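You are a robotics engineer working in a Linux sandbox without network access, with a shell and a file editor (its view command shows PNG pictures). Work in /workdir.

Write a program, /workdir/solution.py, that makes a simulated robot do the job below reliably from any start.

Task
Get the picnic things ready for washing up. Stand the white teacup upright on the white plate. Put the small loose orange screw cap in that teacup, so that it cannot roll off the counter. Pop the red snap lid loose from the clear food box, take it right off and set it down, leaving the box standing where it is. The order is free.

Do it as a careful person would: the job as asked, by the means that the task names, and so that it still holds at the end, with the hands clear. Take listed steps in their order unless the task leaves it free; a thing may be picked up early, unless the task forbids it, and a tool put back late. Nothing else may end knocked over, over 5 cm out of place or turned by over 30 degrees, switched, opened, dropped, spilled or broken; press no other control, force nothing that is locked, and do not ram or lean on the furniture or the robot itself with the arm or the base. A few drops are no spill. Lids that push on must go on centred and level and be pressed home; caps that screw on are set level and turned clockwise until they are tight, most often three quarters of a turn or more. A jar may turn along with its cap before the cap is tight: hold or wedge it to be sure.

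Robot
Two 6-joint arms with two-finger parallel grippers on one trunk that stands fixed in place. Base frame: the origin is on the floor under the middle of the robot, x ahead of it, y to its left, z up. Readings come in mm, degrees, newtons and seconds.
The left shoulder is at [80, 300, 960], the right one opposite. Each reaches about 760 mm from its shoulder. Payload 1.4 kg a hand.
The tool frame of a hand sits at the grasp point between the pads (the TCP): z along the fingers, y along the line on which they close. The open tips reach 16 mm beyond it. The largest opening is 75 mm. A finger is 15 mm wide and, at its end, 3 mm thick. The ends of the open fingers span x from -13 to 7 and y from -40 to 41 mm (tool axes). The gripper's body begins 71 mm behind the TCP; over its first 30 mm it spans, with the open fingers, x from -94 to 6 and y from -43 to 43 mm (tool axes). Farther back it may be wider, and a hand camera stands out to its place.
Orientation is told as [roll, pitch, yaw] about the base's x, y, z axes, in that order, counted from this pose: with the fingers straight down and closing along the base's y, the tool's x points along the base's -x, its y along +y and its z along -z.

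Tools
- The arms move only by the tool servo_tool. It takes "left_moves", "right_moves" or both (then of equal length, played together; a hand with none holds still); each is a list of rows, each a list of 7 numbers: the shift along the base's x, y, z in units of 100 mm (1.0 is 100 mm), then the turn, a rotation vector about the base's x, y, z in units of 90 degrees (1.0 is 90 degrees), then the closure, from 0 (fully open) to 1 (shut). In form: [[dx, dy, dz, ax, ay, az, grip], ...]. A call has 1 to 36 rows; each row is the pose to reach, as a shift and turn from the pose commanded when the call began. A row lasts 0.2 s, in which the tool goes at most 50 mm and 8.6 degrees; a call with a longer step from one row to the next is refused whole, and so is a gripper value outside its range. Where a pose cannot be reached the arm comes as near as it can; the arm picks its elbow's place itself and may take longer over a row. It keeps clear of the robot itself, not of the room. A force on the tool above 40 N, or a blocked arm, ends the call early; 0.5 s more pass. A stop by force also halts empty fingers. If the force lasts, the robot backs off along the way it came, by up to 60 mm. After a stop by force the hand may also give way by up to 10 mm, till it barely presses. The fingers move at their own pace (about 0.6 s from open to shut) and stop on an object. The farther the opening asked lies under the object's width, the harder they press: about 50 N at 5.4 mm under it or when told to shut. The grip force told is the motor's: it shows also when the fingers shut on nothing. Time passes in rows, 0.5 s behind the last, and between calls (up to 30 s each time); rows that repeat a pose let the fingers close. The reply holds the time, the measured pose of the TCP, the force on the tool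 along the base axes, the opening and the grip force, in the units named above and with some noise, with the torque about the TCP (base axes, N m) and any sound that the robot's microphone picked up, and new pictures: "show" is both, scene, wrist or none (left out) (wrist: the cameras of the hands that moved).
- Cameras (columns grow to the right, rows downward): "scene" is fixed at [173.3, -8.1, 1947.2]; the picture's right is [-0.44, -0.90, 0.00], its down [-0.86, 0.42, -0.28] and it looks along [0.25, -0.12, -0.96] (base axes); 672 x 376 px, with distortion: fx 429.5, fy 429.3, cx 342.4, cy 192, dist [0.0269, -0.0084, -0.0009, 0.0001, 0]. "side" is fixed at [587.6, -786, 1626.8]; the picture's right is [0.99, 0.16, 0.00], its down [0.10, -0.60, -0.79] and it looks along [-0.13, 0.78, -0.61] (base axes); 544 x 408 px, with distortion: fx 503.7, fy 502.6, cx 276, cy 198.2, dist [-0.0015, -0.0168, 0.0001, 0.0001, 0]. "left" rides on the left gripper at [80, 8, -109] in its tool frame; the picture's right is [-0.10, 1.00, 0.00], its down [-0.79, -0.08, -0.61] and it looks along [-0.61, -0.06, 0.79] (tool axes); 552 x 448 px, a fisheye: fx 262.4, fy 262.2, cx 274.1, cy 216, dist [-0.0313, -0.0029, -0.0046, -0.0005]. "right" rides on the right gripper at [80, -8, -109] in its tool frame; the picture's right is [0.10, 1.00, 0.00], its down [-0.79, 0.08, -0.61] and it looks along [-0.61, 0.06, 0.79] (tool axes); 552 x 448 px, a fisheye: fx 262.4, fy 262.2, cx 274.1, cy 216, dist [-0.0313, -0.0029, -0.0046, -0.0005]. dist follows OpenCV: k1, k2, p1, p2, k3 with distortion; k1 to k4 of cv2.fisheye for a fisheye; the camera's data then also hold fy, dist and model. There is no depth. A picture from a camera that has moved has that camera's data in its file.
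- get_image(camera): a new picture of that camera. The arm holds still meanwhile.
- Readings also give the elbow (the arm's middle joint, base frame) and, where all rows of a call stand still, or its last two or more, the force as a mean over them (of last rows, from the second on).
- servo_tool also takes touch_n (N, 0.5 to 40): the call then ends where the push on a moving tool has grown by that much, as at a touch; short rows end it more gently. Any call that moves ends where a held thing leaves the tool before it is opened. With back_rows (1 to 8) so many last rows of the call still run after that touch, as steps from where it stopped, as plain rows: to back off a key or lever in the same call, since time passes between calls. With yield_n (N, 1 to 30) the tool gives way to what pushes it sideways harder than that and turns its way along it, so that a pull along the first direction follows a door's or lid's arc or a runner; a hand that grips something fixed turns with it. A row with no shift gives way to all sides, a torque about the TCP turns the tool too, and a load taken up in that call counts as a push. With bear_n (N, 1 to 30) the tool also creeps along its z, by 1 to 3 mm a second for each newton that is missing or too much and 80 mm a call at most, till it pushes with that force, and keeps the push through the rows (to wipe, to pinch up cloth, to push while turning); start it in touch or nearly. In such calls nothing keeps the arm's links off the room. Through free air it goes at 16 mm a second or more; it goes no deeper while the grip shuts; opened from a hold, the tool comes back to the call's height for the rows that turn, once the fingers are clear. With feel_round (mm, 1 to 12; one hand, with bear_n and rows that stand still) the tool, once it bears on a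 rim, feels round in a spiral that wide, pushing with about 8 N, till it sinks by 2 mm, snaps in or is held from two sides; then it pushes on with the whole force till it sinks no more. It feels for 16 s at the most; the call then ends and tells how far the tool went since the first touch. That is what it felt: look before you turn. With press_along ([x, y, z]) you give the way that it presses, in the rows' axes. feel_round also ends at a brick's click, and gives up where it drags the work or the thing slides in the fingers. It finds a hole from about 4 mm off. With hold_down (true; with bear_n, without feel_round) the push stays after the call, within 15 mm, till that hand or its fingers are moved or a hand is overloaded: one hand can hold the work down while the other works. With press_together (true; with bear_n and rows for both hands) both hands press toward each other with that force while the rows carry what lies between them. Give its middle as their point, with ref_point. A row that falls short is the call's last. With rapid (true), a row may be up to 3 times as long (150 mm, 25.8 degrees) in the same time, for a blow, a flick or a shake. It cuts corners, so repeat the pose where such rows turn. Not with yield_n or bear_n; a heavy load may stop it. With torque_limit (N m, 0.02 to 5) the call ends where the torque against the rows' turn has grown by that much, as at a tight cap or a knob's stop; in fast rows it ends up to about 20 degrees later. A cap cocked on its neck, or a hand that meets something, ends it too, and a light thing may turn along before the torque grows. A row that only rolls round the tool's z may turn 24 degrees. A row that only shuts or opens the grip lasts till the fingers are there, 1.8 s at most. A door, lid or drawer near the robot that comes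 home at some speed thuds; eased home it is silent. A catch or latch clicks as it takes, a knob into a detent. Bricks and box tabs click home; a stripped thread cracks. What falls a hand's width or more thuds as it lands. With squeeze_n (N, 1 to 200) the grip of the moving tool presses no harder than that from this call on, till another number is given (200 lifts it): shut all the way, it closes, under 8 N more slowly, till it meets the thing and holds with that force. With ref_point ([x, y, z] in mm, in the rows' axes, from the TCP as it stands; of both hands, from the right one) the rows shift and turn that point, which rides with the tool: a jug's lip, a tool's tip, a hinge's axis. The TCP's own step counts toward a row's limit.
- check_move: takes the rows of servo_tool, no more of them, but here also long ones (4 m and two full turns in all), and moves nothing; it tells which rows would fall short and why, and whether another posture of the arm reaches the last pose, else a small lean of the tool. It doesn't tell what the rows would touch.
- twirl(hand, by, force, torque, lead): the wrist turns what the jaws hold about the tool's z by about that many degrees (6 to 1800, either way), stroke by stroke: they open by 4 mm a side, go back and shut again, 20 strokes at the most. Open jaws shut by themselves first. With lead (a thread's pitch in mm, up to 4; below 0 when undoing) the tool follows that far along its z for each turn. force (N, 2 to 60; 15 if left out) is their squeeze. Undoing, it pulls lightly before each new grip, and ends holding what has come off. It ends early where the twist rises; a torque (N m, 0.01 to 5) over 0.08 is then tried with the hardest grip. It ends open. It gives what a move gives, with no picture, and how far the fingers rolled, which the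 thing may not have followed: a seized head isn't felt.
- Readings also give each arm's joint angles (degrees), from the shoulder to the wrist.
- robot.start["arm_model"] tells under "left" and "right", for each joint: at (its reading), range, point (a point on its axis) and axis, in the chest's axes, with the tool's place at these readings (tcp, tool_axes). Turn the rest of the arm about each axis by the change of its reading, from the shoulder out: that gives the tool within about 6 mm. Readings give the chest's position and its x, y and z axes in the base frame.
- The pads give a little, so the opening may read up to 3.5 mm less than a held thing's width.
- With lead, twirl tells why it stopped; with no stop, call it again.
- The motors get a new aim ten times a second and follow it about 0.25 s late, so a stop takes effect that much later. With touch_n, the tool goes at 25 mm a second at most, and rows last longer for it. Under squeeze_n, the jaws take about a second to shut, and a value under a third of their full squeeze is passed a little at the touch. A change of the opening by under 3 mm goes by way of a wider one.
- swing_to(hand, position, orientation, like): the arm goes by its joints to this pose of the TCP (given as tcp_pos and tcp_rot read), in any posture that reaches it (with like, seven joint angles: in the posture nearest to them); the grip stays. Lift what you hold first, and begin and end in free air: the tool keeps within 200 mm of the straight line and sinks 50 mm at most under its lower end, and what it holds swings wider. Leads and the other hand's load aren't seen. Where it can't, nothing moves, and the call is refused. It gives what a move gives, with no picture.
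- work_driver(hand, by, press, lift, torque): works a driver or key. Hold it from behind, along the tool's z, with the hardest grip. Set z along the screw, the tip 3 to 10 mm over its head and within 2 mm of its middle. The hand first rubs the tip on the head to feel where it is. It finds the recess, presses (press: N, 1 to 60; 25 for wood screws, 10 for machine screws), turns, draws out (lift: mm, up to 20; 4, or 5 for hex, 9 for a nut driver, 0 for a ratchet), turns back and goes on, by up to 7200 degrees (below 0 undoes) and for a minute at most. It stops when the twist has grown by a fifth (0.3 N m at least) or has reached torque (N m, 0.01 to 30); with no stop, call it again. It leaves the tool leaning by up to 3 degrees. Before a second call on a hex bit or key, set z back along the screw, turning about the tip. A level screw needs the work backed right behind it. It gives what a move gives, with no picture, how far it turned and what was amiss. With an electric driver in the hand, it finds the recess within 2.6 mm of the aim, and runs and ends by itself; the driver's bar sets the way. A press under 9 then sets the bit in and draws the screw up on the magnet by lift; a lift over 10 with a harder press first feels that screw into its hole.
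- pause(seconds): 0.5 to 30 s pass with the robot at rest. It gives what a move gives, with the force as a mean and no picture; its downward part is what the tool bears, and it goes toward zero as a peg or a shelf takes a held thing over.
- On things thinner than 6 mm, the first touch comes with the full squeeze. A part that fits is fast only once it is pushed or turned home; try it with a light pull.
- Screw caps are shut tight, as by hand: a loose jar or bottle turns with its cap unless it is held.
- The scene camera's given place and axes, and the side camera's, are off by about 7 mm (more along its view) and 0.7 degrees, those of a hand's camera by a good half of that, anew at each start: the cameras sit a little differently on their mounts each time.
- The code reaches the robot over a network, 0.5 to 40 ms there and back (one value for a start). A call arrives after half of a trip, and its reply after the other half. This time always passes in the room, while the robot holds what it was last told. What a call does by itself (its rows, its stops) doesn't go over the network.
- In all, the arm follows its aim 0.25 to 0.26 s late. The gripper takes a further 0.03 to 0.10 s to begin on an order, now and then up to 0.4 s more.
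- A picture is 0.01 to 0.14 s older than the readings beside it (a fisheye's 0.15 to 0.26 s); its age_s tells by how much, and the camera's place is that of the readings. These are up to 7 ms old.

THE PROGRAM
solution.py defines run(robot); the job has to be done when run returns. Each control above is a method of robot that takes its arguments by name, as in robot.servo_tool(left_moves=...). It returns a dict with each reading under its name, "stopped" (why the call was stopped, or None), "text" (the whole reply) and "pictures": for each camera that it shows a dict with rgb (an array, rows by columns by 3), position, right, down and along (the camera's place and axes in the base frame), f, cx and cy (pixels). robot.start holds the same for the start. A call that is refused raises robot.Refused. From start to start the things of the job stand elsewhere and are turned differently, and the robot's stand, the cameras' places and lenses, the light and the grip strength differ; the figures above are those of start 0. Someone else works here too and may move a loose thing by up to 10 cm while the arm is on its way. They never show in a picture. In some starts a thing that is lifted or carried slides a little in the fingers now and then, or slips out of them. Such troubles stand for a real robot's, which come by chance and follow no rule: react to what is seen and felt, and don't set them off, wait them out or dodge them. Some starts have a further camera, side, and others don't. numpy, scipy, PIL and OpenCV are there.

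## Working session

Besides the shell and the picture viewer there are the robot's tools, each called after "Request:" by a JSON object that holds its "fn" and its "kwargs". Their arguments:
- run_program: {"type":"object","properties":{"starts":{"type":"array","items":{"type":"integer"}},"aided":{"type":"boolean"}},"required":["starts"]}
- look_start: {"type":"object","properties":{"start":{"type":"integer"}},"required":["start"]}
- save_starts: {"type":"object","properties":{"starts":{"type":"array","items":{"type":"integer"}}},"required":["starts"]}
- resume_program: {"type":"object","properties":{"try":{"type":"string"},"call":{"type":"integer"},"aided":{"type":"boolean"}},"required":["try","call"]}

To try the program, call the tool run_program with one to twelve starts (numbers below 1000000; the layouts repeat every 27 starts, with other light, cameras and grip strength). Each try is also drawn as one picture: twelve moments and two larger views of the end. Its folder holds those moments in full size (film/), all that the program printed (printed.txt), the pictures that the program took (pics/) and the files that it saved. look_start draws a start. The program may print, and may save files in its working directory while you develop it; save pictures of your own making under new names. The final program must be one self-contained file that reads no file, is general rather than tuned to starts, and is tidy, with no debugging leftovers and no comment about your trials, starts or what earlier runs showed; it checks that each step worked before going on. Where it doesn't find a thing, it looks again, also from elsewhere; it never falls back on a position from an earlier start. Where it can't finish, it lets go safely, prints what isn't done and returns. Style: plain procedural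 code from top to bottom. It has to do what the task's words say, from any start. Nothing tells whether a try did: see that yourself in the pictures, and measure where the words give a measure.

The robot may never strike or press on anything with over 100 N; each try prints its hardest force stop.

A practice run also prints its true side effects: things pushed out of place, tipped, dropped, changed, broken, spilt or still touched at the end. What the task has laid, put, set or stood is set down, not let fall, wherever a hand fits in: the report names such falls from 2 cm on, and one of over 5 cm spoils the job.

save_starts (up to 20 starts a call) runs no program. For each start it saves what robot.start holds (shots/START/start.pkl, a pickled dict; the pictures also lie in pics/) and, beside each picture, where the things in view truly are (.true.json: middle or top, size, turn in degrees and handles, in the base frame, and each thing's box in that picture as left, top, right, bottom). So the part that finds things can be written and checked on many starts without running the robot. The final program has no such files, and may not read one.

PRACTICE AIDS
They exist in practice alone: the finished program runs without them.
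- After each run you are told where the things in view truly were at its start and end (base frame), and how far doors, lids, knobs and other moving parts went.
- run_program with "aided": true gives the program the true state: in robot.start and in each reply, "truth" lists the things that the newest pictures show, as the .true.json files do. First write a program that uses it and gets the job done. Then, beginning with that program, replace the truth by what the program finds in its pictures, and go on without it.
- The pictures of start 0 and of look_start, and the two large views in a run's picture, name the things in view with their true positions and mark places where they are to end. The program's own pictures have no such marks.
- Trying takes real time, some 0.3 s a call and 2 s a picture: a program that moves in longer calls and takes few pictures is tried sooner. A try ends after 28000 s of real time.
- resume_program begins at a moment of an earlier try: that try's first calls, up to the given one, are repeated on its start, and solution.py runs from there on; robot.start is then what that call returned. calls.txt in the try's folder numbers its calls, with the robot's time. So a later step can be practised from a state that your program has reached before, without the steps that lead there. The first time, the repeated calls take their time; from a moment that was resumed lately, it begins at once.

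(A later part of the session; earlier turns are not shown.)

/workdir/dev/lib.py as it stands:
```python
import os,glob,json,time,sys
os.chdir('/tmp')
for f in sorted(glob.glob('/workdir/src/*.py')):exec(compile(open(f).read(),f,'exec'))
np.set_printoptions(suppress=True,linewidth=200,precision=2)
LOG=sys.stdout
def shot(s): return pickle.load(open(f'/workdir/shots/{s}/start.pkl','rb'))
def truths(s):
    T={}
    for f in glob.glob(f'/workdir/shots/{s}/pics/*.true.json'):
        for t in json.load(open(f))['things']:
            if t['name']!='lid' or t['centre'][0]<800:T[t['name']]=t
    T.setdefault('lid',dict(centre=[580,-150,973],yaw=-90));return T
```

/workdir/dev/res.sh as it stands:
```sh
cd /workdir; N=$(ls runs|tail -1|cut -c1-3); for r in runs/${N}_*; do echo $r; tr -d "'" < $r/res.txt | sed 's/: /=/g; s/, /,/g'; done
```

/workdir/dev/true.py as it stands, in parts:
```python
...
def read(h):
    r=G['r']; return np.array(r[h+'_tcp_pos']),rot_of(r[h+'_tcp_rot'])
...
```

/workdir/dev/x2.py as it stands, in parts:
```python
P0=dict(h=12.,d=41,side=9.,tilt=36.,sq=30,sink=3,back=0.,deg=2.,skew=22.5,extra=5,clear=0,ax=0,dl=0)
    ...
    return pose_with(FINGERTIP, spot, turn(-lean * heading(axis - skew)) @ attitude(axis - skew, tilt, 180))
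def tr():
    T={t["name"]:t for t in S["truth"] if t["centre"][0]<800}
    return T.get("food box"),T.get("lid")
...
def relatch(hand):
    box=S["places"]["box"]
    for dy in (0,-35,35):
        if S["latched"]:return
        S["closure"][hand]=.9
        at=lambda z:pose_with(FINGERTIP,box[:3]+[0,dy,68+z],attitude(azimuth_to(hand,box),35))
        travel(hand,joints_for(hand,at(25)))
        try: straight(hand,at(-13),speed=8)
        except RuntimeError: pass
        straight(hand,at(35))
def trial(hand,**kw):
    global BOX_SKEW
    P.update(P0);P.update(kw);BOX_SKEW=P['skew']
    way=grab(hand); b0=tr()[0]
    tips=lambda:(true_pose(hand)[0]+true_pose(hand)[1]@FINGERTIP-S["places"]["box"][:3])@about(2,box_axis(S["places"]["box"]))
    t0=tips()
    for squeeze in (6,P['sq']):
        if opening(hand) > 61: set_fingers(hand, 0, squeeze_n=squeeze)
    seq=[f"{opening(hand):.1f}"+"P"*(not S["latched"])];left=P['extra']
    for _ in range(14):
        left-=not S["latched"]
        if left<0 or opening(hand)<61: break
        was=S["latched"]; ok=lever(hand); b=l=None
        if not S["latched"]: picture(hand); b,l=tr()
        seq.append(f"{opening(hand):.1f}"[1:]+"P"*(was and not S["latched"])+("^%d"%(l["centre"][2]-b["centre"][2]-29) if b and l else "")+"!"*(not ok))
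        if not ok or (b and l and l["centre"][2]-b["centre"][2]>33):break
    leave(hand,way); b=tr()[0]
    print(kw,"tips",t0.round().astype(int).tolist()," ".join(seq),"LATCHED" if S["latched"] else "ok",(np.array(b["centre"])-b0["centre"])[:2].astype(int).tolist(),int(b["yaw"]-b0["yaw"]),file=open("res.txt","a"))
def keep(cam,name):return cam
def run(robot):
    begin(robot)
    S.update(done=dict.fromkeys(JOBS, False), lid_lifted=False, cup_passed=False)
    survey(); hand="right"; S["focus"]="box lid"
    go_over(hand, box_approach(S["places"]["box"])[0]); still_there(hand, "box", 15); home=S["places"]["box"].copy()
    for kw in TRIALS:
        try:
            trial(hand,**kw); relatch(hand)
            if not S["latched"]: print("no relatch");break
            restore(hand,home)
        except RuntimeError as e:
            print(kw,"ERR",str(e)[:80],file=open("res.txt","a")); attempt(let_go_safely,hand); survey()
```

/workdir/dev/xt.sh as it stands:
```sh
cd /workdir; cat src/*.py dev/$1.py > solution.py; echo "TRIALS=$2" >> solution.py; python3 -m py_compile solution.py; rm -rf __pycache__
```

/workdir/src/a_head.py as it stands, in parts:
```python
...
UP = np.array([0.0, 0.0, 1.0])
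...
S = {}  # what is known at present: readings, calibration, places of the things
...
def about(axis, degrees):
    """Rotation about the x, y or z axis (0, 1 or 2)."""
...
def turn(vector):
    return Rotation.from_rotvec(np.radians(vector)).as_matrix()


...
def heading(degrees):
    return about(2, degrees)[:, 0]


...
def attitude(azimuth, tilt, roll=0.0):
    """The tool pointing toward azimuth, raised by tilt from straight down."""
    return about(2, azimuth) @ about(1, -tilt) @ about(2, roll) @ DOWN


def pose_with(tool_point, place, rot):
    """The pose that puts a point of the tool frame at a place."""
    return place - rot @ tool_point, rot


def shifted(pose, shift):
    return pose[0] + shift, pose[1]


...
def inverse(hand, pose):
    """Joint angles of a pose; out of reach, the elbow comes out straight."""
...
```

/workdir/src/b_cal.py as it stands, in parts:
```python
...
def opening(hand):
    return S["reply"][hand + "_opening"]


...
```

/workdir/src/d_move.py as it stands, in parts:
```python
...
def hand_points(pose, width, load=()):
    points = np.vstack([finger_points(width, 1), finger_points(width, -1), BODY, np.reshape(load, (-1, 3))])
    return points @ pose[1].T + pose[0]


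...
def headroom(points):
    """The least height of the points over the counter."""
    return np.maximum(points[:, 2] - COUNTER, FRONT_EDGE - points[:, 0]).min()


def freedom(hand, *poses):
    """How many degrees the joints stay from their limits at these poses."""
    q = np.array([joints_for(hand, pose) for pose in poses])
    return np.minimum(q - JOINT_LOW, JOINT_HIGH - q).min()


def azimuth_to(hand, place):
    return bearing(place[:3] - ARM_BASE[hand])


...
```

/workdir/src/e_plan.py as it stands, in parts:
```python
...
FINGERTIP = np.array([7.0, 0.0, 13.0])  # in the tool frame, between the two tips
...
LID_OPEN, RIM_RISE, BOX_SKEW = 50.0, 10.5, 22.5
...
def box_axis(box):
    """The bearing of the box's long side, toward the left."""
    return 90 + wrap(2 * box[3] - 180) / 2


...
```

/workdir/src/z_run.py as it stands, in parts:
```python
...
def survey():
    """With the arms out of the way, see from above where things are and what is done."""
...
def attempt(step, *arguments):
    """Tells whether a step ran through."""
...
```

```bash
cd /workdir; wc -l dev/e[0-9]*.py dev/base.py | tr '\n' ' '; for i in 2 3 4 5 6 7 8; do echo "--- e$i"; cut -c1-170 dev/e$i.py | head -32; done
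```

```text
   15 dev/e1.py     7 dev/e10.py    22 dev/e11.py    17 dev/e12.py    10 dev/e13.py    14 dev/e14.py    11 dev/e2.py    15 dev/e3.py    27 dev/e4.py    17 dev/e5.py    15 dev/e6.py    14 dev/e7.py    25 dev/e8.py    23 dev/e9.py    44 dev/base.py   276 total --- e2
def run(robot):
    init(robot)
    for h,s in(('left',1),('right',-1)):
        go(h,[330,s*330,1075],pose(0,15),fix=0)
        go(h,[440,s*300,1090],pose(0,25),fix=0); pic(h,'o75')
        for g,n in((1/3,50),(2/3,25),(1,0)):
            rel(h,[0,0,0],grip=g,hold=3);pic(h,f'o{n}')
        for P,az,ti,ro in(([500,260,1040],0,40,0),([520,150,1050],-20,40,0),([560,0,1050],-32,48,0),([470,80,1030],-30,25,0),([430,50,1020],-60,25,0),([430,100,1030],10,2
                          ([470,250,1040],0,35,45),([480,250,1040],0,60,90),([490,250,1030],0,75,90),([490,250,1040],0,60,0),([490,250,1040],0,60,-90),([490,250,1030],0,7
            go(h,[P[0],s*P[1],P[2]],pose(s*az,ti,s*ro),fix=0,grip=0);pic(h)
        go(h,[300,s*400,1075],pose(0,10),fix=0)
--- e3
def run(robot):
    begin(robot);h='right'
    L=find_lid(robot.start['pictures']['scene'])
    go(h,[330,-330,1070],pose(0,20),fix=0)
    go(h,[430,L[1],1060],pose(0,40),fix=0);L=find_lid(look(h),L)
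    R=pose(0,82,-90)
    go(h,[470,L[1],1010],R,fix=0,grip=.5);look(h)
    go(h,[490,L[1],972],R);L=find_lid(look(h),L)
    x=L[0]-48+7-15
    go(h,[x-15,L[1],973],R,fix=2);look(h)
    go(h,[x,L[1],973],R,fix=1,step=5);find_lid(look(h),L)
    rel(h,[0,0,0],grip=1,hold=5,tag='shut');look(h);log(truth('lid'),truth('food box'))
    for i in range(4):
        rel(h,[0,0,10],step=2.5,hold=2,tag='lift');look(h);log(truth('lid'),truth('food box'))
    pic('side')
--- e4
def run(robot):
    begin(robot);h='right'
    L=find_lid(robot.start['pictures']['scene'])
    go(h,[330,-330,1070],pose(0,20),fix=0)
    go(h,[430,L[1],1060],pose(0,40),fix=0);L=find_lid(look(h),L)
    R=pose(0,40)
    go(h,[L[0],L[1]-60,1020],R,grip=1);look(h)
    go(h,[L[0],L[1]-60,995],R);look(h)
    strain(h,np.array([L[0],L[1]-60,990]),R,[0,0,-1],10,10,stop=25);look(h);tl()
    rel(h,[0,0,70]);go(h,[470,L[1]-30,1040],pose(0,45),fix=0)
    R=pose(0,82,-90);y=L[1]-40
    go(h,[470,y,1010],R,fix=0,grip=.5);look(h)
    go(h,[490,y,972],R);look(h)
    x=L[0]-48+7-15
    go(h,[x-15,y,973],R,fix=2);look(h)
    go(h,[x,y,973],R,fix=1,step=5)
    rel(h,[0,0,0],grip=1,hold=5,tag='shut');look(h);tl();Pr,Rr=now(h)
    h='left';R=pose(-46,72,-90)
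    go(h,[380,250,1090],pose(-10,30),fix=0,grip=1)
    go(h,[470,0,1090],pose(-40,60,-90),fix=0);look(h)
    P=np.array([L[0]-10,L[1]+30,990])
    go(h,P+[0,0,25],R);look(h);go(h,P,R)
    strain(h,P,R,[0,0,-1],12,10,stop=20);look(h);tl()
    h='right'
    for i in range(4):
        strain(h,Pr,Rr,[0,0,1],2,10,stop=20);look(h);tl()
    pic('side')
--- e5
def run(robot):
    begin(robot);h='right'
    L=find_lid(robot.start['pictures']['scene'])
    go(h,[330,-330,1070],pose(0,20),fix=0)
    go(h,[430,L[1],1060],pose(0,40),fix=0);L=find_lid(look(h),L)
    az=74;R=pose(az,40,180);a=np.array([np.cos(np.radians(az)),np.sin(np.radians(az)),0]);c=np.array([a[1],-a[0],0]);O=np.array([L[0],L[1],0])
    go(h,[480,L[1]-100,1040],pose(25,40,100),fix=0)
    go(h,O-130*a+12*c+[0,0,1000],R,fix=0);L=find_lid(look(h),L)
    go(h,O-110*a+12*c+[0,0,945],R);L=find_lid(look(h),L);O=np.array([L[0],L[1],0])
    go(h,O-90*a+12*c+[0,0,931],R,fix=3);look(h)
    go(h,O-75*a+12*c+[0,0,931],R,fix=2,step=5);look(h)
    go(h,O-58*a+12*c+[0,0,931],R,fix=2,step=5);look(h);tl();pic('side')
    rel(h,[0,0,0],grip=1,hold=5,tag='shut');look(h);tl();pic('side')
    base=read(h)
    for N in (3,6,9,12):
        F=np.array([0,0,-N]);load(h,base,F,np.cross([0,.115,0],F),step=5,turn=2);look(h);tl()
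    pic('side')
--- e6
def run(robot):
    begin(robot);h='right'
    L=find_lid(robot.start['pictures']['scene'])
    travel(h,[430,L[1],1060],pose(0,40));L=find_lid(look(h),L)
    az=68;R=pose(az,40,180);a=np.array([np.cos(np.radians(az)),np.sin(np.radians(az)),0]);c=np.array([a[1],-a[0],0]);O=np.array([L[0],L[1],0])
    travel(h,O-130*a+12*c+[0,0,1020],pose(58,40,180));L=find_lid(look(h),L)
    go(h,O-110*a+12*c+[0,0,945],R);look(h);O=np.array([L[0],L[1],0])
    go(h,O-90*a+12*c+[0,0,931],R,fix=3);look(h);pic('side')
    go(h,O-75*a+12*c+[0,0,931],R,fix=2,step=5);look(h)
    go(h,O-58*a+12*c+[0,0,931],R,fix=2,step=5);look(h);tl();pic('side')
    rel(h,[0,0,0],grip=1,hold=5,tag='shut');look(h);tl();pic('side')
    base=read(h)
    for N in (3,6,9,12):
        F=np.array([0,0,-N]);load(h,base,F,np.cross([0,.115,0],F),step=5,turn=2);look(h);tl()
    pic('side')
--- e7
def run(robot):
    begin(robot);h='right'
    L=find_lid(robot.start['pictures']['scene'])
    travel(h,[430,L[1]-30,1060],pose(0,40));L=find_lid(look(h),L)
    az=82;R=pose(az,37,180);a=np.array([np.cos(np.radians(az)),np.sin(np.radians(az)),0]);O=np.array([L[0],L[1]-50,0])
    travel(h,O+[-20,-80,1010],pose(62,40,180));find_lid(look(h),L)
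    go(h,O-65*a+[0,0,945],pose(az-8,37,180),fix=0);look(h)
    go(h,O-45*a+[0,0,932],R,fix=3);look(h)
    go(h,O-26*a+[0,0,930],R,fix=2,step=5);look(h);tl()
    go(h,O-14*a+[0,0,929],R,fix=2,step=5);look(h);tl()
    go(h,O-6*a+[0,0,929],R,fix=2,step=5);look(h);tl();pic('side')
    rel(h,[0,0,0],grip=1,hold=5,tag='shut',squeeze_n=5);look(h);tl()
    rel(h,[0,0,0],grip=1,hold=5,tag='shut',squeeze_n=20);look(h);tl()
    rel(h,[0,0,0],grip=1,hold=5,tag='shut',squeeze_n=200);look(h);tl();pic('side')
--- e8
def dirv(az): return np.array([np.cos(np.radians(az)),np.sin(np.radians(az)),0])
def run(robot):
    begin(robot);h='right'
    L=find_lid(robot.start['pictures']['scene'])
    travel(h,[430,L[1],1060],pose(0,40));L=find_lid(look(h),L);O=np.array([L[0],L[1],0])
    R=pose(0,82,-90)
    travel(h,O+[-80,0,1010],R,grip=.5);look(h)
    go(h,O+[-80,0,973],R,fix=1);look(h)
    go(h,O+[-56,0,973],R,fix=2,step=8)
    rel(h,[0,0,0],grip=1,hold=4,tag='shut');tl()
    rel(h,[0,0,2],[0,0,-18],turn=2,ref_point=[56,0,0],tag='turn');look(h);tl()
    rel(h,[0,0,-2],grip=.5,hold=3);rel(h,-35*dirv(-18));tl()
    travel(h,O+[-100,-40,1060],pose(0,45,-90),grip=0);L=find_lid(look(h),L);O=np.array([L[0],L[1],0])
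    az=L[2];R=pose(az,37,180);a=dirv(az)
    travel(h,O-115*a+[-10,0,1010],pose(az-14,40,180));find_lid(look(h),L)
    go(h,O-105*a+[0,0,945],pose(az-4,37,180),fix=0);look(h)
    go(h,O-92*a+[0,0,932],R,fix=3);look(h)
    go(h,O-72*a+[0,0,930],R,fix=2,step=5);look(h);tl()
    go(h,O-56*a+[0,0,930],R,fix=1,step=3);look(h);tl()
    rel(h,[0,0,0],grip=1,hold=5,tag='shut',squeeze_n=5);look(h);tl()
    rel(h,[0,0,0],grip=1,hold=5,tag='shut',squeeze_n=200);look(h);tl();pic('side')
    base=read(h)
    for N in (2,4,6,8,10,12,14):
        F=np.array([0,0,-N]);load(h,base,F,np.cross(.125*a,F),step=5,turn=2);look(h);tl()
    pic('side')
```

```bash
cd /workdir; for r in runs/0[01]*; do echo $r $(grep -c . $r/calls.txt) $(grep -o "pop\|snap" $r/printed.txt | uniq | tr '\n' ' '); done | head -40; grep -A60 "^POP" runs/031_start7/log.txt | grep "heard\|TRUE\|DEPTH" | cut -c1-200
```

```text
runs/003_start16
runs/004_start0 5
runs/005_start0 33
runs/006_start1 72
runs/006_start12 72
runs/006_start4 72
runs/007_start0 26
runs/008_start0 66
runs/009_start0 35
runs/010_start0 34
runs/011_start3 29
runs/012_start2 32
runs/013_start0 17
runs/014_start0 335
runs/015_start2 60
runs/016_start3 442
runs/017_start3 183
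runs/018_start0 92
runs/019_start0 26 pop
      r t 31.9 [575.0, -304.5, 932.0] open 66.7 F [-5.1, 1.0, 0.6]  heard: pop
  TRUE popped box [582.0, -242.0, 945.0] -89.0 0 lid [582.0, -241.0, 973.0] -89.0 1
      r t 35.3 [574.6, -304.9, 930.8] open 62.6 F [-5.1, 1.2, -0.8] stopped in row 2 (right hand): the held thing left the tool; the commanded pose is now the measured one heard: snap | stopped in row
  TRUE extra box [582.0, -240.0, 944.0] -88.0 0 lid [582.0, -239.0, 973.0] -88.0 0
  TRUE check box [582.0, -240.0, 944.0] -88.0 0 lid [582.0, -239.0, 973.0] -88.0 0grep: runs/003_start16/calls.txt: No such file or directory
grep: runs/003_start16/printed.txt: No such file or directory
```

```bash
cd /workdir; for i in 9 11 12 13 14; do echo "--- e$i"; cut -c1-190 dev/e$i.py | head -32; done; for r in 014_start0 016_start3 017_start3 018_start0; do echo == $r; head -20 runs/$r/printed.txt | cut -c1-260; done
```

```text
--- e9
def probe(h,R,pt,d):
    O,B=boxpose();d=B@np.array(d,float);tipt=np.array([7,0,13.])
    P=O+B@np.array(pt,float)-R@tipt
    go(h,P,R,fix=2);look(h);P0=P
    for i in range(10):
        P=P+1.5*d;r=go(h,P,R,fix=0)
        if 'out of reach' in r['text']:print('reach');break
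        O2,B2=boxpose()
        if np.linalg.norm(O2-O)>1.2 or abs(B2[0,1]-B[0,1])>.01:break
    n=look(h)['n'];p,t=now(h);O2,B2=boxpose()
    print(pt,n,((p+t@tipt-O2)@B2).round(1).tolist(),(O2-O).round().tolist(),truth('food box')['yaw'])
    go(h,P0-4*d,R,fix=0)
def run(robot):
    begin(robot);h='right'
    L=find_lid(robot.start['pictures']['scene'])
    travel(h,[430,L[1]-30,1060],pose(0,40));L=find_lid(look(h),L);O=np.array([L[0],L[1],0]);G['off']=O-np.array(truth('food box')['centre'])*[1,1,0]
    R=pose(68,36,180)
    travel(h,O+[-60,-120,1010],R,grip=1);look(h);go(h,O+[-55,-110,940],R);look(h)
    for pt,ang in(([-45,-48],0),([-43,-55],10),([-40,-61],25),([-36,-67],40),([-31,-72],50),([-25,-76],65),([-18,-78],80),([-10,-78],90),([0,-78],90)):
        probe(h,R,pt+[925],dirv(ang))
    O,B=boxpose();go(h,O+[-20,-120,980],R)
    for pt,ang in(([0,-93],90),([-24,-92],85),([-34,-89],65),([-44,-81],45),([-52,-72],25),([-56,-62],5)):
        probe(h,R,pt+[971],dirv(ang))
--- e11
def inbox(h):
    O,B=boxpose();p,t=now(h);w=G['r'][h+'_opening']/2
    return [((p+t@np.array([7,s*w,13.])-O)@B).round(1).tolist() for s in(-1,1)],round(truth('food box')['yaw']+180-(rpy_of(t)[2]+180)),truth('food box')['tilt']
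def trial(h,W,skew,z,forces):
    O,B=boxpose();v=W*np.cos(np.radians(22.5))-37;u=-90+v;M=O+B@np.array([(v-37)/2,u+W*np.sin(np.radians(22.5))/2,0])
    az=truth('food box')['yaw']+180-skew;R=pose(az,36,180);a=dirv(az);P=M-14.5*a+[0,0,z]
    go(h,P-25*a,R,fix=1);look(h)
    go(h,P-8*a,R,fix=1,step=8);go(h,P,R,fix=1,step=4);look(h);print('W',W,'skew',skew,'z',z,inbox(h),(boxpose()[0]-O)[:2])
    for f in forces:
        r=rel(h,[0,0,0],grip=1,hold=6,tag='shut',squeeze_n=f);look(h);print('   ',f,r[h+'_opening'],r[h+'_finger_force'],inbox(h),(boxpose()[0]-O)[:2])
    rel(h,[0,0,0],grip=0,hold=3);go(h,P-30*a,R,fix=0)
def run(robot):
    begin(robot);h='right'
    L=find_lid(robot.start['pictures']['scene'])
    travel(h,[430,L[1],1060],pose(0,40));L=find_lid(look(h),L);O=np.array([L[0],L[1],0]);G['off']=O-np.array(truth('food box')['centre'])*[1,1,0]
    travel(h,O+[-45,-120,1010],pose(62,38,180));look(h);go(h,O+[-30,-110,945],pose(66,36,180),fix=0);look(h)
    trial(h,66,22.5,931,[5,15,30,200])
    trial(h,66,22.5,931,[20])
    trial(h,71,22.5,931,[7,25])
    trial(h,62,22.5,931,[7,25])
    trial(h,66,28,931,[7,25])
    trial(h,66,22.5,938,[7,25])
--- e12
def inbox(h):
    O,B=boxpose();p,t=now(h);w=G['r'][h+'_opening']/2
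    return [((p+t@np.array([7,s*w,13.])-O)@B).round(1).tolist() for s in(-1,1)],round(truth('food box')['yaw']+180-(rpy_of(t)[2]+180)),truth('food box')['tilt']
def run(robot):
    begin(robot);h='right'
    L=find_lid(robot.start['pictures']['scene'])
    travel(h,[430,L[1],1060],pose(0,40));L=find_lid(look(h),L);O=np.array([L[0],L[1],0]);G['off']=O-np.array(truth('food box')['centre'])*[1,1,0]
    travel(h,O+[-45,-120,1010],pose(62,38,180));look(h);go(h,O+[-30,-100,945],pose(66,36,180),fix=0);look(h)
    az=67.5;R=pose(az,36,180);a=dirv(az);c=dirv(az-90);P=O+[-6,-46.5,922]-R@np.array([7,0,13])
    go(h,P-25*a,R,fix=1);look(h)
    go(h,P-8*a,R,fix=1,step=8);go(h,P,R,fix=1,step=4);look(h);print(inbox(h),(boxpose()[0]-O)[:2])
    for f in (6,25):
        r=rel(h,[0,0,0],grip=1,hold=6,tag='shut',squeeze_n=f);look(h);print('   ',f,r[h+'_opening'],r[h+'_finger_force'],inbox(h),(boxpose()[0]-O)[:2])
    for i in range(12):
        r=rel(h,[0,0,-1.5],-2*c,turn=1,ref_point=list(map(float,read(h)[1]@np.array([7,0,13]))),tag='lever');look(h)
        print(i,rpy_of(now(h)[1]).round(1),r[h+'_opening'],r[h+'_wrist_torque'],inbox(h),(boxpose()[0]-O)[:2],'reach' in r['text'],'pop' in r['text'])
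        if 'pop' in r['text']:print([l for l in r['text'].split('\n') if 'pop' in l],[k for k in r if 'left' not in k and 'right' not in k]);break
--- e13
def st(tag):
    r=G['r'];print(tag,now('right')[0].round(1),r['right_opening'],*[f"{n} {truth(n)['centre']} {truth(n)['yaw']} {truth(n)['tilt']}" for n in('lid','food box')],r.get('heard'),r['stopped'])
def run(robot):
    resume(robot,0,{'right':[27,12,-25]});h='right';look(h);look(h);st('start');O=np.array([588.4,-234,0])
    R=pose(0,80,-90);tip=R@np.array([3,0,13.5])
    go(h,O+[-48,0,975]-tip,R,fix=0,step=6);look(h);go(h,O+[-45,0,975]-tip,R,fix=2,tol=.6);look(h);st('in')
    rel(h,[0,0,0],grip=1,hold=6,tag='shut',squeeze_n=12);st('shut')
    for i in range(10):
        rel(h,[0,0,6],step=3);st('lift')
    look(h);pic('side')
--- e14
def run(robot):
    init(robot);G['err']={h:(np.zeros(3),np.eye(3)) for h in('left','right')};out=[];rng=np.random.default_rng(1)
    for h,y in(('left',230),('right',-230)):
        cmd_of(h)
        for P,R in(([450,y,1080],pose(0,35)),([600,y*.5,1090],pose(-np.sign(y)*18,60))):
            travel(h,P,R);m=model(h)
            for k in range(24):
                qc,_=ik(m,*cmd_of(h),G['r'][h+'_joint angles'])
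                if k%6==0:base=ik(m,np.array(P,float),R,qc)[0];d=rng.normal(size=7);d=np.sign(d)*[.5,.5,0,.5,1,1,1];q=base+3*d
                else:q=qc-d*.8
                p,t=fk(m,q);r=command(h,p,t,turn=5)
                out.append((h,k,ik(m,*cmd_of(h),q)[0],ik(m,*read(h),q)[0],np.array(r[h+'_joint angles']),d))
        travel(h,[350,y*1.5,1060],pose(0,20))
    pickle.dump(out,open('lag.pkl','wb'))
== 014_start0
PROBE [-58, 0, 979] tip in box [-4.90e+01  7.00e-01  9.81e+02] moved [2. 0. 0.] -90.0 0
PROBE [-58, 0, 972] tip in box [-49.2  -1.5 972.9] moved [4. 0. 0.] -91.0 0
PROBE [-58, 0, 962] tip in box [-4.830e+01 -2.000e-01  9.623e+02] moved [2. 0. 0.] -91.0 0
PROBE [-58, 0, 958] tip in box [-40.3   2.  958.6] moved [2. 0. 0.] -91.0 0
PROBE [-58, 0, 952] tip in box [-39.4  -1.2 951.4] moved [4. 0. 0.] -92.0 0
PROBE [-58, 0, 945] tip in box [-3.850e+01  4.000e-01  9.451e+02] moved [2. 0. 0.] -92.0 0
PROBE [-54, 0, 935] tip in box [-3.860e+01  9.000e-01  9.356e+02] moved [2. 0. 0.] -92.0 0
PROBE [-54, 0, 926] tip in box [-3.840e+01 -3.000e-01  9.261e+02] moved [5. 0. 0.] -92.0 0
PROBE [-54, 0, 919] tip in box [-3.770e+01 -9.000e-01  9.193e+02] moved [3. 0. 0.] -93.0 0
PROBE [0, -96, 972] tip in box [  0.  -83.6 969.8] moved [0. 3. 0.] -84.0 0
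PROBE [0, -96, 962] tip in box [  1.8 -81.2 963. ] moved [-1.  3.  0.] -85.0 1
PROBE [0, -96, 956] tip in box [ 3.000e-01 -7.460e+01  9.579e+02] moved [0. 2. 0.] -86.0 1
PROBE [0, -96, 948] tip in box [ 5.000e-01 -7.300e+01  9.476e+02] moved [0. 3. 0.] -86.0 0
PROBE [0, -96, 935] tip in box [ 4.000e-01 -7.210e+01  9.354e+02] moved [0. 4. 0.] -86.0 0
PROBE [0, -96, 922] tip in box [  3.2 -70.7 923.2] moved [-1.  4.  0.] -87.0 0
PROBE [-46, -86, 972] tip in box [-28.9 -69.  973.8] moved [2. 3. 0.] -85.0 0
PROBE [-46, -86, 955] tip in box [-23.1 -63.5 954.7] moved [1. 3. 0.] -84.0 0
PROBE [-46, -86, 935] tip in box [-22.5 -61.2 934.1] moved [2. 2. 0.] -83.0 0
PROBE [-46, -86, 922] tip in box [-20.5 -61.8 923.8] moved [1. 5. 0.] -81.0 0
== 016_start3
[-44, -30, 925] 118 [-35.8, -60.0, 936.3] [1.0, 1.0, 0.0] -89.0
[-44, -42, 925] 110 [-35.2, -59.2, 929.0] [1.0, 1.0, 0.0] -89.0
[-44, -49, 925] 107 [-34.3, -59.0, 928.0] [0.0, 0.0, 0.0] -88.0
[-43, -55, 925] 102 [-27.2, -66.9, 927.0] [1.0, 1.0, 0.0] -88.0
[-40, -61, 925] 102 [-27.0, -68.8, 926.9] [0.0, 0.0, 0.0] -88.0
[-36, -67, 925] 103 [-27.4, -69.7, 926.7] [0.0, 0.0, 0.0] -88.0
[-31, -72, 925] 96 [-22.6, -73.9, 924.7] [0.0, 0.0, 0.0] -88.0
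[-25, -76, 925] 84 [-24.0, -71.4, 924.5] [0.0, 0.0, 0.0] -88.0
[-18, -78, 925] 98 [-19.5, -73.3, 925.0] [0.0, 0.0, 0.0] -88.0
[-10, -78, 925] 96 [-19.1, -74.0, 925.3] [1.0, 0.0, 0.0] -87.0
[0, -78, 925] 97 [-4.7, -76.8, 925.7] [0.0, 1.0, 0.0] -87.0
[0, -93, 971] 140 [-3.9, -88.1, 970.4] [0.0, 2.0, 0.0] -87.0
[-24, -92, 971] 130 [-25.9, -83.8, 970.0] [0.0, 0.0, 0.0] -87.0
[-34, -89, 971] 139 [-28.1, -81.8, 976.0] [0.0, 0.0, 0.0] -87.0
[-44, -81, 971] 144 [-31.9, -79.3, 976.7] [0.0, 0.0, 0.0] -87.0
[-52, -72, 971] 139 [-35.1, -78.6, 975.0] [0.0, 0.0, 0.0] -87.0
[-56, -60, 971] 127 [-37.9, -73.3, 974.7] [0.0, 0.0, 0.0] -87.0
[-56, -40, 971] 135 [-46.7, -62.5, 971.2] [1.0, 1.0, 0.0] -87.0
== 017_start3
[-45, -48, 925] 108 [-43.2, -48.8, 929.2] [2.0, 0.0, 0.0] -89.0
[-43, -55, 925] 87 [-36.2, -56.9, 925.2] [1.0, 1.0, 0.0] -88.0
[-40, -61, 925] 110 [-33.5, -61.0, 924.9] [1.0, 1.0, 0.0] -87.0
[-36, -67, 925] 106 [-29.3, -62.5, 923.7] [1.0, 2.0, 0.0] -86.0
[-31, -72, 925] 103 [-25.9, -68.2, 924.9] [1.0, 1.0, 0.0] -86.0
[-25, -76, 925] 96 [-27.0, -72.7, 923.4] [2.0, 7.0, 0.0] -84.0
[-18, -78, 925] 111 [-20.3, -73.2, 925.2] [2.0, 1.0, 0.0] -83.0
[-10, -78, 925] 93 [-9.4, -77.5, 924.6] [0.0, 2.0, 0.0] -83.0
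[0, -78, 925] 101 [0.4, -78.4, 924.7] [-2.0, 10.0, 0.0] -83.0
[0, -93, 971] 166 [-0.8, -89.1, 971.7] [0.0, 2.0, 0.0] -83.0
[-24, -92, 971] 147 [-26.9, -84.0, 971.3] [1.0, 1.0, 0.0] -82.0
[-34, -89, 971] 155 [-32.1, -78.9, 971.2] [1.0, 1.0, 0.0] -81.0
[-44, -81, 971] 154 [-38.2, -72.7, 969.3] [1.0, 2.0, 0.0] -80.0
[-52, -72, 971] 134 [-43.4, -65.7, 970.7] [1.0, 1.0, 0.0] -79.0
[-56, -62, 971] 158 [-47.1, -62.1, 972.4] [1.0, 2.0, 0.0] -79.0
== 018_start0
W 66 skew 22.5 z 931 ([[-42.4, -44.4, 921.7], [26.7, -73.7, 921.1]], 23, 0) [0. 0.]
    5 60.7 5.9 ([[-37.1, -40.9, 920.4], [18.3, -65.7, 920.5]], 24, 0) [2. 0.]
    15 60.5 12.9 ([[-37.0, -42.3, 921.2], [18.0, -67.5, 921.5]], 24, 0) [2. 0.]
    30 59.9 28.2 ([[-36.6, -42.5, 921.3], [17.8, -67.4, 921.5]], 24, 0) [2. 0.]
    200 55.3 49.4 ([[-36.7, -49.7, 921.2], [14.7, -70.1, 921.4]], 21, 1) [7. 5.]
W 66 skew 22.5 z 931 ([[-42.8, -43.1, 924.7], [26.4, -72.4, 924.0]], 23, 0) [0. 0.]
    20 60.0 17.7 ([[-37.0, -44.0, 926.9], [17.4, -69.3, 927.2]], 25, 0) [2. 0.]
W 71 skew 22.5 z 931 ([[-39.7, -34.9, 923.8], [29.4, -63.5, 923.2]], 23, 0) [0. 0.]
    7 66.3 7.0 ([[-37.6, -34.9, 923.5], [23.5, -60.7, 922.9]], 23, 0) [2. 0.]
    25 65.8 22.6 ([[-37.6, -35.5, 923.4], [22.9, -61.4, 922.7]], 24, 0) [2. 0.]
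W 62 skew 22.5 z 931 ([[-44.4, -46.5, 923.0], [24.5, -75.7, 922.6]], 23, 0) [0. 0.]
    7 1.0 0.1 ([[-16.9, -72.4, 922.9], [-16.0, -72.8, 922.9]], 25, 0) [ 4. 12.]
    25 1.0 0.0 ([[-16.8, -72.4, 923.2], [-15.9, -72.8, 923.2]], 25, 0) [ 4. 12.]
W 66 skew 28 z 931 ([[-40.8, -37.0, 926.1], [25.5, -72.2, 926.4]], 28, 0) [0. 0.]
    7 61.8 9.3 ([[-37.9, -38.5, 925.8], [15.7, -69.3, 926.1]], 30, 0) [2. 0.]
    25 59.1 23.2 ([[-37.9, -43.5, 925.6], [15.3, -69.2, 926.0]], 26, 0) [6. 2.]
W 66 skew 22.5 z 938 ([[-42.7, -40.6, 927.0], [26.5, -69.1, 926.4]], 23, 0) [0. 0.]
    7 63.0 5.6 ([[-37.8, -42.4, 928.3], [20.5, -66.3, 928.1]], 22, 0) [ 0. -1.]
    25 61.9 22.3 ([[-37.0, -42.4, 928.2], [20.3, -65.8, 927.9]], 22, 0) [ 0. -1.]
```

```bash
cd /workdir; cat > dev/t28.py <<'E'
exec(open('/workdir/dev/lib.py').read())
def bg(box,skew,lean,t,h,d=48):
    axis = box_axis(box)
    spot = box[:3] - d * heading(axis) - 7 * heading(axis - 90) + h * UP
    return pose_with(FINGERTIP, spot, turn(-lean * heading(axis - skew)) @ attitude(axis - skew, t, 180))
for y in (-150,-250,-300,-350):
    for skew in (22.5,26):
        print(y,skew,*[inverse('right',bg(np.array([580,y,914,90.]),skew,lean,t,27))[[2,3,4,5]].round().astype(int) for lean in (0,2,4) for t in (48,36)])
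for t in (40,44,46,48,50):print(t,[round(headroom(hand_points(bg(np.array([580,-250,914,90.]),22.5,l,t,0),75)+[0,0,0]),1) for l in(0,2,4)])
E
python3 dev/t28.py
```

```text
-150 22.5 [  80   43  136 -113] [  71   56  124 -112] [  82   41  135 -113] [  73   53  123 -112] [  84   38  135 -113] [  76   50  123 -112]
-150 26 [  86   37  134 -118] [  76   51  123 -117] [  88   35  134 -118] [  78   48  122 -117] [  89   32  133 -118] [  81   46  121 -117]
-250 22.5 [ 63  64 138 -96] [ 56  71 126 -98] [ 66  61 138 -96] [ 60  67 126 -98] [ 68  57 138 -96] [ 63  63 125 -98]
-250 26 [  70   57  137 -101] [  63   65  125 -102] [  73   53  137 -101] [  66   62  125 -102] [  75   50  137 -101] [  69   58  125 -102]
-300 22.5 [ 47  77 138 -87] [ 41  81 126 -91] [ 51  73 138 -87] [ 47  77 126 -91] [ 55  70 138 -87] [ 51  73 126 -91]
-300 26 [ 57  69 138 -93] [ 51  75 126 -95] [ 60  65 138 -93] [ 55  71 126 -95] [ 63  62 138 -93] [ 59  67 126 -95]
-350 22.5 [ 14  99 138 -80] [ 14  98 126 -84] [ 14  97 138 -80] [ 14  97 126 -84] [ 27  89 138 -80] [ 26  88 126 -84]
-350 26 [ 34  86 138 -85] [ 24  91 126 -89] [ 39  81 138 -85] [ 35  84 126 -89] [ 44  77 138 -85] [ 41  79 126 -89]
40 [np.float64(-6.7), np.float64(-8.8), np.float64(-10.9)]
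44 [np.float64(-14.9), np.float64(-17.0), np.float64(-19.1)]
46 [np.float64(-19.0), np.float64(-21.1), np.float64(-23.2)]
48 [np.float64(-23.1), np.float64(-25.2), np.float64(-27.3)]
50 [np.float64(-27.1), np.float64(-29.2), np.float64(-31.3)]
```

```bash
cd /workdir; python3 - <<'E'
s=open('dev/x2.py').read()
a=s.index("P0=");b=s.index("def tr():")
s=s[:a]+'''P0=dict(m=5.,d=48.5,side=7.2,t=46.5,sq=40,sink=2,back=0.,deg=2.,extra=5,clear=0,ax=0,skew=22.5)
P=dict(P0)
def box_grip(box, skew, lean, less=0):
    axis = box_axis(box); tilt=P['t']-1.2*lean
    rot=turn(-lean * heading(axis - skew)) @ attitude(axis - skew, tilt, 180)
    spot = box[:3] - P['d'] * heading(axis) - P['side'] * heading(axis - 90)
    pose=pose_with(FINGERTIP, spot, rot)
    spot=spot+(P['m']-headroom(hand_points(pose,75)))*UP
    return pose_with(FINGERTIP, spot, rot@about(1,-less))
def box_approach(box):
    def cost(option):
        free = freedom("right", box_grip(box, *option), box_grip(box, *option, 12))
        return abs(option[0] - BOX_SKEW) + 1.2 * option[1] + 4 * max(0, 6 - free)
    skew, lean = min(((BOX_SKEW + more, lean) for more in range(-6, 8) for lean in range(7)), key=cost)
    ahead, way = heading(box_axis(box) - skew), []
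    for back, height, more in ((62, 65, 24), (45, 12, 8), (25, 0, 3), (8, 0, 0), (0, 0, 0)):
        poses = [shifted(box_grip(box, skew + s, lean), height * UP - back * ahead) for s in np.linspace(0, more, 7)]
        way.append(max(poses, key=lambda pose: min(freedom("right", pose), 6)))
    S['way']=(skew,lean)
    return way
'''+s[b:]
s=s.replace('''print(kw,"tips",t0''','''print(kw,S['way'],"tips",t0''')
s=s.replace("opening(hand)<61: break","opening(hand)<60: break").replace("if opening(hand) > 61:","if opening(hand) > 60:")
s=s.replace('''attempt(let_go_safely,hand); survey()''','''attempt(let_go_safely,hand); survey(); attempt(relatch,hand); attempt(restore,hand,home)''')
s=s.replace("at=lambda z:pose_with(FINGERTIP,box[:3]+[0,dy,68+z],attitude(azimuth_to(hand,box),35))","at=lambda z:pose_with(FINGERTIP,box[:3]+[0,dy,68+z],attitude(azimuth_to(hand,box),42))")
open('dev/x2.py','w').write(s)
E
sh dev/xt.sh x2 "[{},dict(sq=25),dict(d=51),dict(t=49,d=51),dict(t=44),dict(m=9),dict(m=2),dict(sink=.7),dict(sink=3.5),{}]"
```

```text
(no output)
```

Request:
{"fn": "run_program", "kwargs": {"starts": [6,16], "aided": true}}

```text
start 6: the program ran to its end; ended at 550 s after 360 calls; force stops 1, the hardest at 40 N; side effects: food box was pushed out of place; picture: runs/039_start6/film.png
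truly, at the start (base frame, mm): teacup middle [476.0, 152.0, 945.0], turned 160.0 degrees; side plate middle [639.0, -99.0, 924.0], turned 179.0 degrees; orange bottle cap middle [497.0, -252.0, 922.0], turned -13.0 degrees; food box middle [580.0, -300.0, 944.0], turned -90.0 degrees; blue snack bag middle [482.0, 556.0, 940.0], turned 166.0 degrees; lid middle [580.0, -300.0, 973.0], turned -90.0 degrees; towel drawer middle [629.0, 349.0, 783.0], slid to -0.0 (shut 0.0, open 450.0)
truly, at the end (base frame, mm): teacup middle [476.0, 152.0, 945.0], turned 160.0 degrees; side plate middle [640.0, -96.0, 924.0], turned 178.0 degrees; orange bottle cap middle [497.0, -252.0, 922.0], turned -13.0 degrees; food box middle [519.0, -496.0, 944.0], turned -108.0 degrees; lid middle [519.0, -496.0, 975.0], turned -108.0 degrees; blue snack bag middle [482.0, 556.0, 940.0], turned 166.0 degrees; slice of bread middle [719.0, -570.0, 933.0]; kitchen scale tare button middle [694.0, -425.0, 933.0], slid to -0.0 (shut 0.0, open 2.0); bread board middle [720.0, -570.0, 920.0], turned -90.0 degrees; toaster cancel button middle [735.0, -750.0, 952.0], slid to -0.0 (shut 0.0, open 2.0); kitchen scale middle [780.0, -370.0, 923.0], turned -90.0 degrees; toaster browning dial middle [732.0, -810.0, 952.0], turned to 100.0 degrees (shut 0.0, open 250.0); plate drawer middle [619.0, -580.0, 544.0], slid to 0.0 (shut 0.0, open 450.0)
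truly, parts that move: towel drawer slides from 0 (shut) to 450 (open) mm: -0 at the start, -0 to -0 on the way, -0 at the end; kitchen scale tare button slides from 0 (shut) to 2 (open) mm: -0 at the start, -0 to -0 on the way, -0 at the end; kettle switch turns from 0 (shut) to 14 (open) degrees: 0 at the start, 0 to 0 on the way, 0 at the end; toaster cancel button slides from 0 (shut) to 2 (open) mm: -0 at the start, -0 to -0 on the way, -0 at the end; toaster browning dial turns from 0 (shut) to 250 (open) degrees: 100 at the start, 100 to 100 on the way, 100 at the end; kettle lid turns from 0 (shut) to 82 (open) degrees: -0 at the start, -0 to -0 on the way, -0 at the end; plate drawer slides from 0 (shut) to 450 (open) mm: 0 at the start, 0 to 0 on the way, 0 at the end
Trouble: the right arm was stopped: stopped in row 18 (right hand): the force on the tool passed its limit at 40 N (the readings are from after the stop); the commanded pose is now the measured one.

start 16: the program ran to its end; ended at 661 s after 431 calls; force stops 4, the hardest at 73 N; side effects: food box was pushed out of place; picture: runs/039_start16/film.png
truly, at the start (base frame, mm): teacup middle [464.0, 68.0, 945.0], turned -178.0 degrees; side plate middle [620.0, -110.0, 924.0], turned -90.0 degrees; orange bottle cap middle [467.0, -342.0, 922.0], turned 17.0 degrees; food box middle [580.0, -350.0, 944.0], turned -90.0 degrees; blue snack bag middle [482.0, 506.0, 940.0], turned 166.0 degrees; lid middle [580.0, -350.0, 973.0], turned -90.0 degrees; towel drawer middle [629.0, 299.0, 783.0], slid to -0.0 (shut 0.0, open 450.0)
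truly, at the end (base frame, mm): teacup middle [464.0, 68.0, 945.0], turned -178.0 degrees; side plate middle [622.0, -95.0, 924.0], turned -86.0 degrees; orange bottle cap middle [467.0, -342.0, 922.0], turned 17.0 degrees; food box middle [622.0, -268.0, 944.0], turned -93.0 degrees; kitchen scale tare button middle [694.0, -475.0, 933.0], slid to -0.0 (shut 0.0, open 2.0); lid middle [623.0, -269.0, 975.0], turned -92.0 degrees; kitchen scale middle [780.0, -420.0, 923.0], turned -90.0 degrees; slice of bread middle [719.0, -620.0, 933.0]; bread board middle [720.0, -620.0, 920.0], turned -90.0 degrees; blue snack bag middle [482.0, 506.0, 940.0], turned 166.0 degrees; kettle switch middle [783.0, -188.0, 952.0], turned to 0.0 degrees (shut 0.0, open 14.0); toaster cancel button middle [735.0, -800.0, 952.0], slid to -0.0 (shut 0.0, open 2.0); egg middle [920.0, -600.0, 943.0], turned -90.0 degrees; cereal bowl middle [920.0, -600.0, 948.0], turned -90.0 degrees; oil bottle middle [975.0, -460.0, 1023.0], turned -90.0 degrees; jar of rice middle [965.0, -350.0, 993.0], turned -90.0 degrees
truly, parts that move: towel drawer slides from 0 (shut) to 450 (open) mm: -0 at the start, -0 to -0 on the way, -0 at the end; kitchen scale tare button slides from 0 (shut) to 2 (open) mm: -0 at the start, -0 to -0 on the way, -0 at the end; kettle switch turns from 0 (shut) to 14 (open) degrees: 0 at the start, 0 to 0 on the way, 0 at the end; toaster cancel button slides from 0 (shut) to 2 (open) mm: -0 at the start, -0 to -0 on the way, -0 at the end; toaster browning dial turns from 0 (shut) to 250 (open) degrees: 100 at the start, 100 to 100 on the way, 100 at the end; kettle lid turns from 0 (shut) to 82 (open) degrees: -0 at the start, -0 to -0 on the way, -0 at the end
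Trouble: the right arm was stopped: out of reach.
Trouble: the right arm was stopped: stopped in row 15 (right hand): the force on the tool passed its limit at 61 N (the readings are from after the stop); the commanded pose is now the measured one.
Trouble: the right arm was stopped: out of reach.
Trouble: the right arm was stopped: stopped in row 14 (right hand): the force on the tool passed its limit at 50 N (the readings are from after the stop); the commanded pose is now the measured one.
Trouble: the right arm was stopped: out of reach.
Trouble: the right arm was stopped: stopped in row 14 (right hand): the force on the tool passed its limit at 73 N (the readings are from after the stop); the commanded pose is now the measured one.
Trouble: the right arm was stopped: out of reach.
Trouble: the right arm was stopped: stopped in row 15 (right hand): the force on the tool passed its limit at 51 N (the readings are from after the stop); the commanded pose is now the measured one.
```

```bash
cd /workdir; sh dev/res.sh
```

```text
runs/039_start16
{} (24.5,2) tips [-44,6,24] 35.1 LATCHED [8,21] 0
{sq=25} (24.5,2) tips [-45,5,24] 70.7 0.7 0.7 0.6P^0 0.5^0 9.5^0 8.0^0 7.4^0 6.3^0 LATCHED [2,2] -1
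{d=51} (22.5,3) tips [-51,7,23] 66.2 6.2 6.1 5.8 5.7 5.7 5.6P^-1 5.1^0 4.4^0 3.8^-1 2.0^0 1.1^0 LATCHED [2,7] 1
{t=49,d=51} (23.5,1) tips [-48,10,30] 34.4 LATCHED [9,21] 0
{t=49,d=51} ERR the right arm was stopped=out of reach
{t=44} (22.5,0) tips [-46,5,23] 35.3 LATCHED [5,21] -11
{t=44} ERR the right arm was stopped=out of reach
{m=9} (22.5,0) tips [-48,7,30] 65.8 5.7 5.4 5.3 5.3 5.1 5.0 5.0P^0 4.4^0 3.6^0 2.5^0 1.2^0 1.0^0 LATCHED [-2,9] 1
{m=9} ERR the right arm was stopped=stopped in row 20 (right hand)=the held thing left t
{m=2} (22.5,0) tips [-51,8,26] 42.1 LATCHED [6,20] 1
{m=2} ERR the right arm was stopped=out of reach
{sink=0.7} (22.5,0) tips [-43,6,29] 35.7 LATCHED [1,28] 15
{sink=3.5} (22.5,0) tips [-46,7,27] 71.1 0.8 0.7 0.6 0.4 0.2 0.0P^2 9.9^2 8.9^2 8.1^2 7.8^3 6.2^3 ok [4,13] 0
{sink=3.5} ERR the right arm was stopped=out of reach
{} (22.5,0) tips [-43,6,30] 0.1 LATCHED [0,13] -4
runs/039_start6
{} (25.5,0) tips [-47,8,26] 39.5 LATCHED [8,36] 5
{sq=25} (24.5,0) tips [-48,6,27] 70.8 0.5 0.4 0.4 0.3 9.8 9.5P^0 8.5^5 ok [4,4] -2
{d=51} (25.5,0) tips [-52,6,26] 39.8 LATCHED [5,24] 4
{t=49,d=51} (25.5,0) tips [-50,8,32] 34.4 LATCHED [15,27] 0
{t=44} (24.5,0) tips [-49,7,22] 42.3 LATCHED [13,27] -6
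{m=9} (25.5,0) tips [-48,7,28] 43.2 LATCHED [16,30] -6
{m=2} (25.5,0) tips [-49,7,26] 32.8 LATCHED [5,30] 4
{sink=0.7} (22.5,0) tips [-50,6,27] 34.0 LATCHED [6,32] 5
{sink=3.5} (23.5,0) tips [-46,7,27] 35.7 LATCHED [10,29] 0
{} ERR the box is no longer where it was
```

```bash
cd /workdir; for r in 008_start0 009_start0; do echo == $r; ls runs/$r | head -8 | tr '\n' ' '; tail -22 runs/$r/printed.txt | cut -c1-200; done; tail -32 runs/008_start0/log.txt 2>/dev/null | cut -c1-200; echo; cut -c1-220 runs/019_start0/printed.txt
```

```text
== 008_start0
calls.txt cam_01_right.pkl cam_02_right.pkl cam_03_right.pkl cam_04_right.pkl cam_05_right.pkl cam_06_right.pkl cam_07_right.pkl == 009_start0
calls.txt cam_01_right.pkl cam_02_right.pkl cam_03_right.pkl cam_04_right.pkl cam_05_right.pkl cam_06_right.pkl cam_08_right.pkl strain       t=61.6 r p=[505.6, -293.1, 1003.5] r=[86.7, -0.2, -91.5] F=[1.1, -0.7, -4.1] T=[-0.05, -0.15, -0.1] o=16.0 f=49.7 stop=None
       stops so far: 1
      at [ 533.3 -281.9  979. ] [-6.7, 8.2, 0.0, 149.4, -64.2, 84.8, 89.5]
strain       t=62.8 r p=[506.1, -293.5, 1005.7] r=[86.2, -0.5, -91.2] F=[1.3, 1.6, -5.7] T=[-0.05, -0.13, -0.09] o=16.0 f=49.9 stop=None
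       stops so far: 1
      at [ 533.8 -282.3  981.2] [-6.9, 7.2, 0.0, 148.8, -62.2, 84.4, 89.1]
   look right 31 true [ 533.1 -282.8  979.7] [ 81.6  -0.4 -90.2] moved [-0.6 -0.6 -1.5]
   TRUTH lid [583.0, -228.0, 976.0] yaw -110.0 tilt 4 food box [581.0, -227.0, 947.0] yaw -110.0 tilt 4
strain       t=64.3 r p=[506.3, -291.2, 1007.3] r=[85.7, -0.5, -91.0] F=[-0.2, -0.6, -4.4] T=[-0.1, -0.01, -0.08] o=16.1 f=50.0 stop=None
       stops so far: 1
      at [ 533.3 -280.5  981.3] [-6.6, 6.5, 0.0, 148.5, -60.6, 84.5, 89.1]
strain       t=65.4 r p=[506.4, -291.1, 1008.5] r=[85.8, -0.7, -91.0] F=[-0.3, -0.8, -3.6] T=[-0.12, 0.21, -0.07] o=16.1 f=50.1 stop=None
       stops so far: 1
      at [ 533.4 -280.4  982.5] [-6.6, 6.3, 0.0, 148.4, -60.4, 84.5, 88.9]
   look right 34 true [ 533.1 -282.9  981.7] [ 81.2  -0.7 -90.2] moved [-0.3 -2.5 -0.8]
   TRUTH lid [583.0, -228.0, 977.0] yaw -111.0 tilt 5 food box [581.0, -228.0, 948.0] yaw -110.0 tilt 5
strain       t=67.0 r p=[506.5, -290.6, 1010.5] r=[86.0, -0.6, -91.0] F=[-1.7, -1.2, -4.7] T=[-0.25, 0.18, -0.02] o=16.1 f=50.5 stop=None
       stops so far: 1
      at [ 533.2 -282.4  983.7] [-6.4, 6.0, 0.0, 148.3, -60.3, 84.6, 89.0]
strain       t=68.1 r p=[506.9, -290.0, 1012.3] r=[86.1, -0.6, -90.7] F=[-5.1, 0.3, -6.3] T=[-0.35, 0.08, -0.02] o=16.1 f=50.3 stop=None
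       stops so far: 1
      at [ 533.6 -281.8  985.5] [-6.4, 5.8, 0.0, 148.1, -60.0, 84.3, 89.0]
   look right 39 true [ 533.2 -282.   984.6] [ 81.4  -0.7 -89.9] moved [-0.4 -0.1 -0.9]
   TRUTH lid [584.0, -228.0, 978.0] yaw -111.0 tilt 6 food box [582.0, -228.0, 949.0] yaw -111.0 tilt 6
strain       t=69.8 r p=[508.4, -287.7, 1016.2] r=[86.5, -0.6, -90.6] F=[-1.0, -0.7, -7.1] T=[-0.39, 0.12, 0.04] o=16.0 f=50.2 stop=None
       stops so far: 1
      at [ 534.7 -279.7  988.5] [-6.1, 5.5, 0.0, 147.6, -59.6, 84.6, 89.0]
strain       t=70.9 r p=[508.6, -288.0, 1020.1] r=[86.7, -0.6, -90.6] F=[0.4, -1.0, -8.2] T=[-0.41, 0.1, 0.0] o=16.0 f=49.7 stop=None
       stops so far: 1
      at [ 534.9 -280.   992.4] [-6.1, 4.8, 0.0, 147.3, -58.8, 84.6, 89.1]
   look right 46 true [ 535.  -280.   991.3] [ 82.   -1.  -89.9] moved [ 0.1 -0.  -1.1]
   TRUTH lid [587.0, -227.0, 983.0] yaw -112.0 tilt 7 food box [584.0, -227.0, 954.0] yaw -112.0 tilt 7

([[-40.1, -28.9, 921.7], [29.5, -56.9, 921.6]], 22, 0) [-1.  2.]
    6 70.6 8.3 ([[-37.6, -29.9, 920.8], [27.9, -56.3, 920.4]], 22, 0) [-1.  3.]
    25 70.2 22.8 ([[-37.3, -30.7, 921.2], [27.7, -57.2, 921.0]], 22, 0) [-1.  3.]
0 [  -0.3   35.4 -112.3] 70.1 [0.08, -0.1, 0.0] ([[-37.6, -30.4, 921.8], [27.3, -56.8, 921.5]], 22, 0) [-1.  2.] False False
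1 [  -0.3   34.3 -112. ] 70.1 [0.04, -0.22, 0.09] ([[-37.8, -31.1, 921.1], [27.3, -57.2, 920.8]], 22, 0) [-1.  3.] False False
2 [  -0.2   32.  -111.9] 70.0 [0.09, -0.13, 0.0] ([[-37.0, -31.0, 921.1], [28.0, -57.0, 920.9]], 22, 0) [-2.  3.] False False
3 [-1.000e-01  3.000e+01 -1.117e+02] 69.7 [0.14, -0.09, 0.01] ([[-37.8, -30.7, 920.4], [27.0, -56.4, 920.3]], 22, 0) [-1.  3.] False True
['heard: pop'] ['stopped', 'text', 't', 'chest position', 'chest axes', 'heard', 'truth', 'pictures']
```

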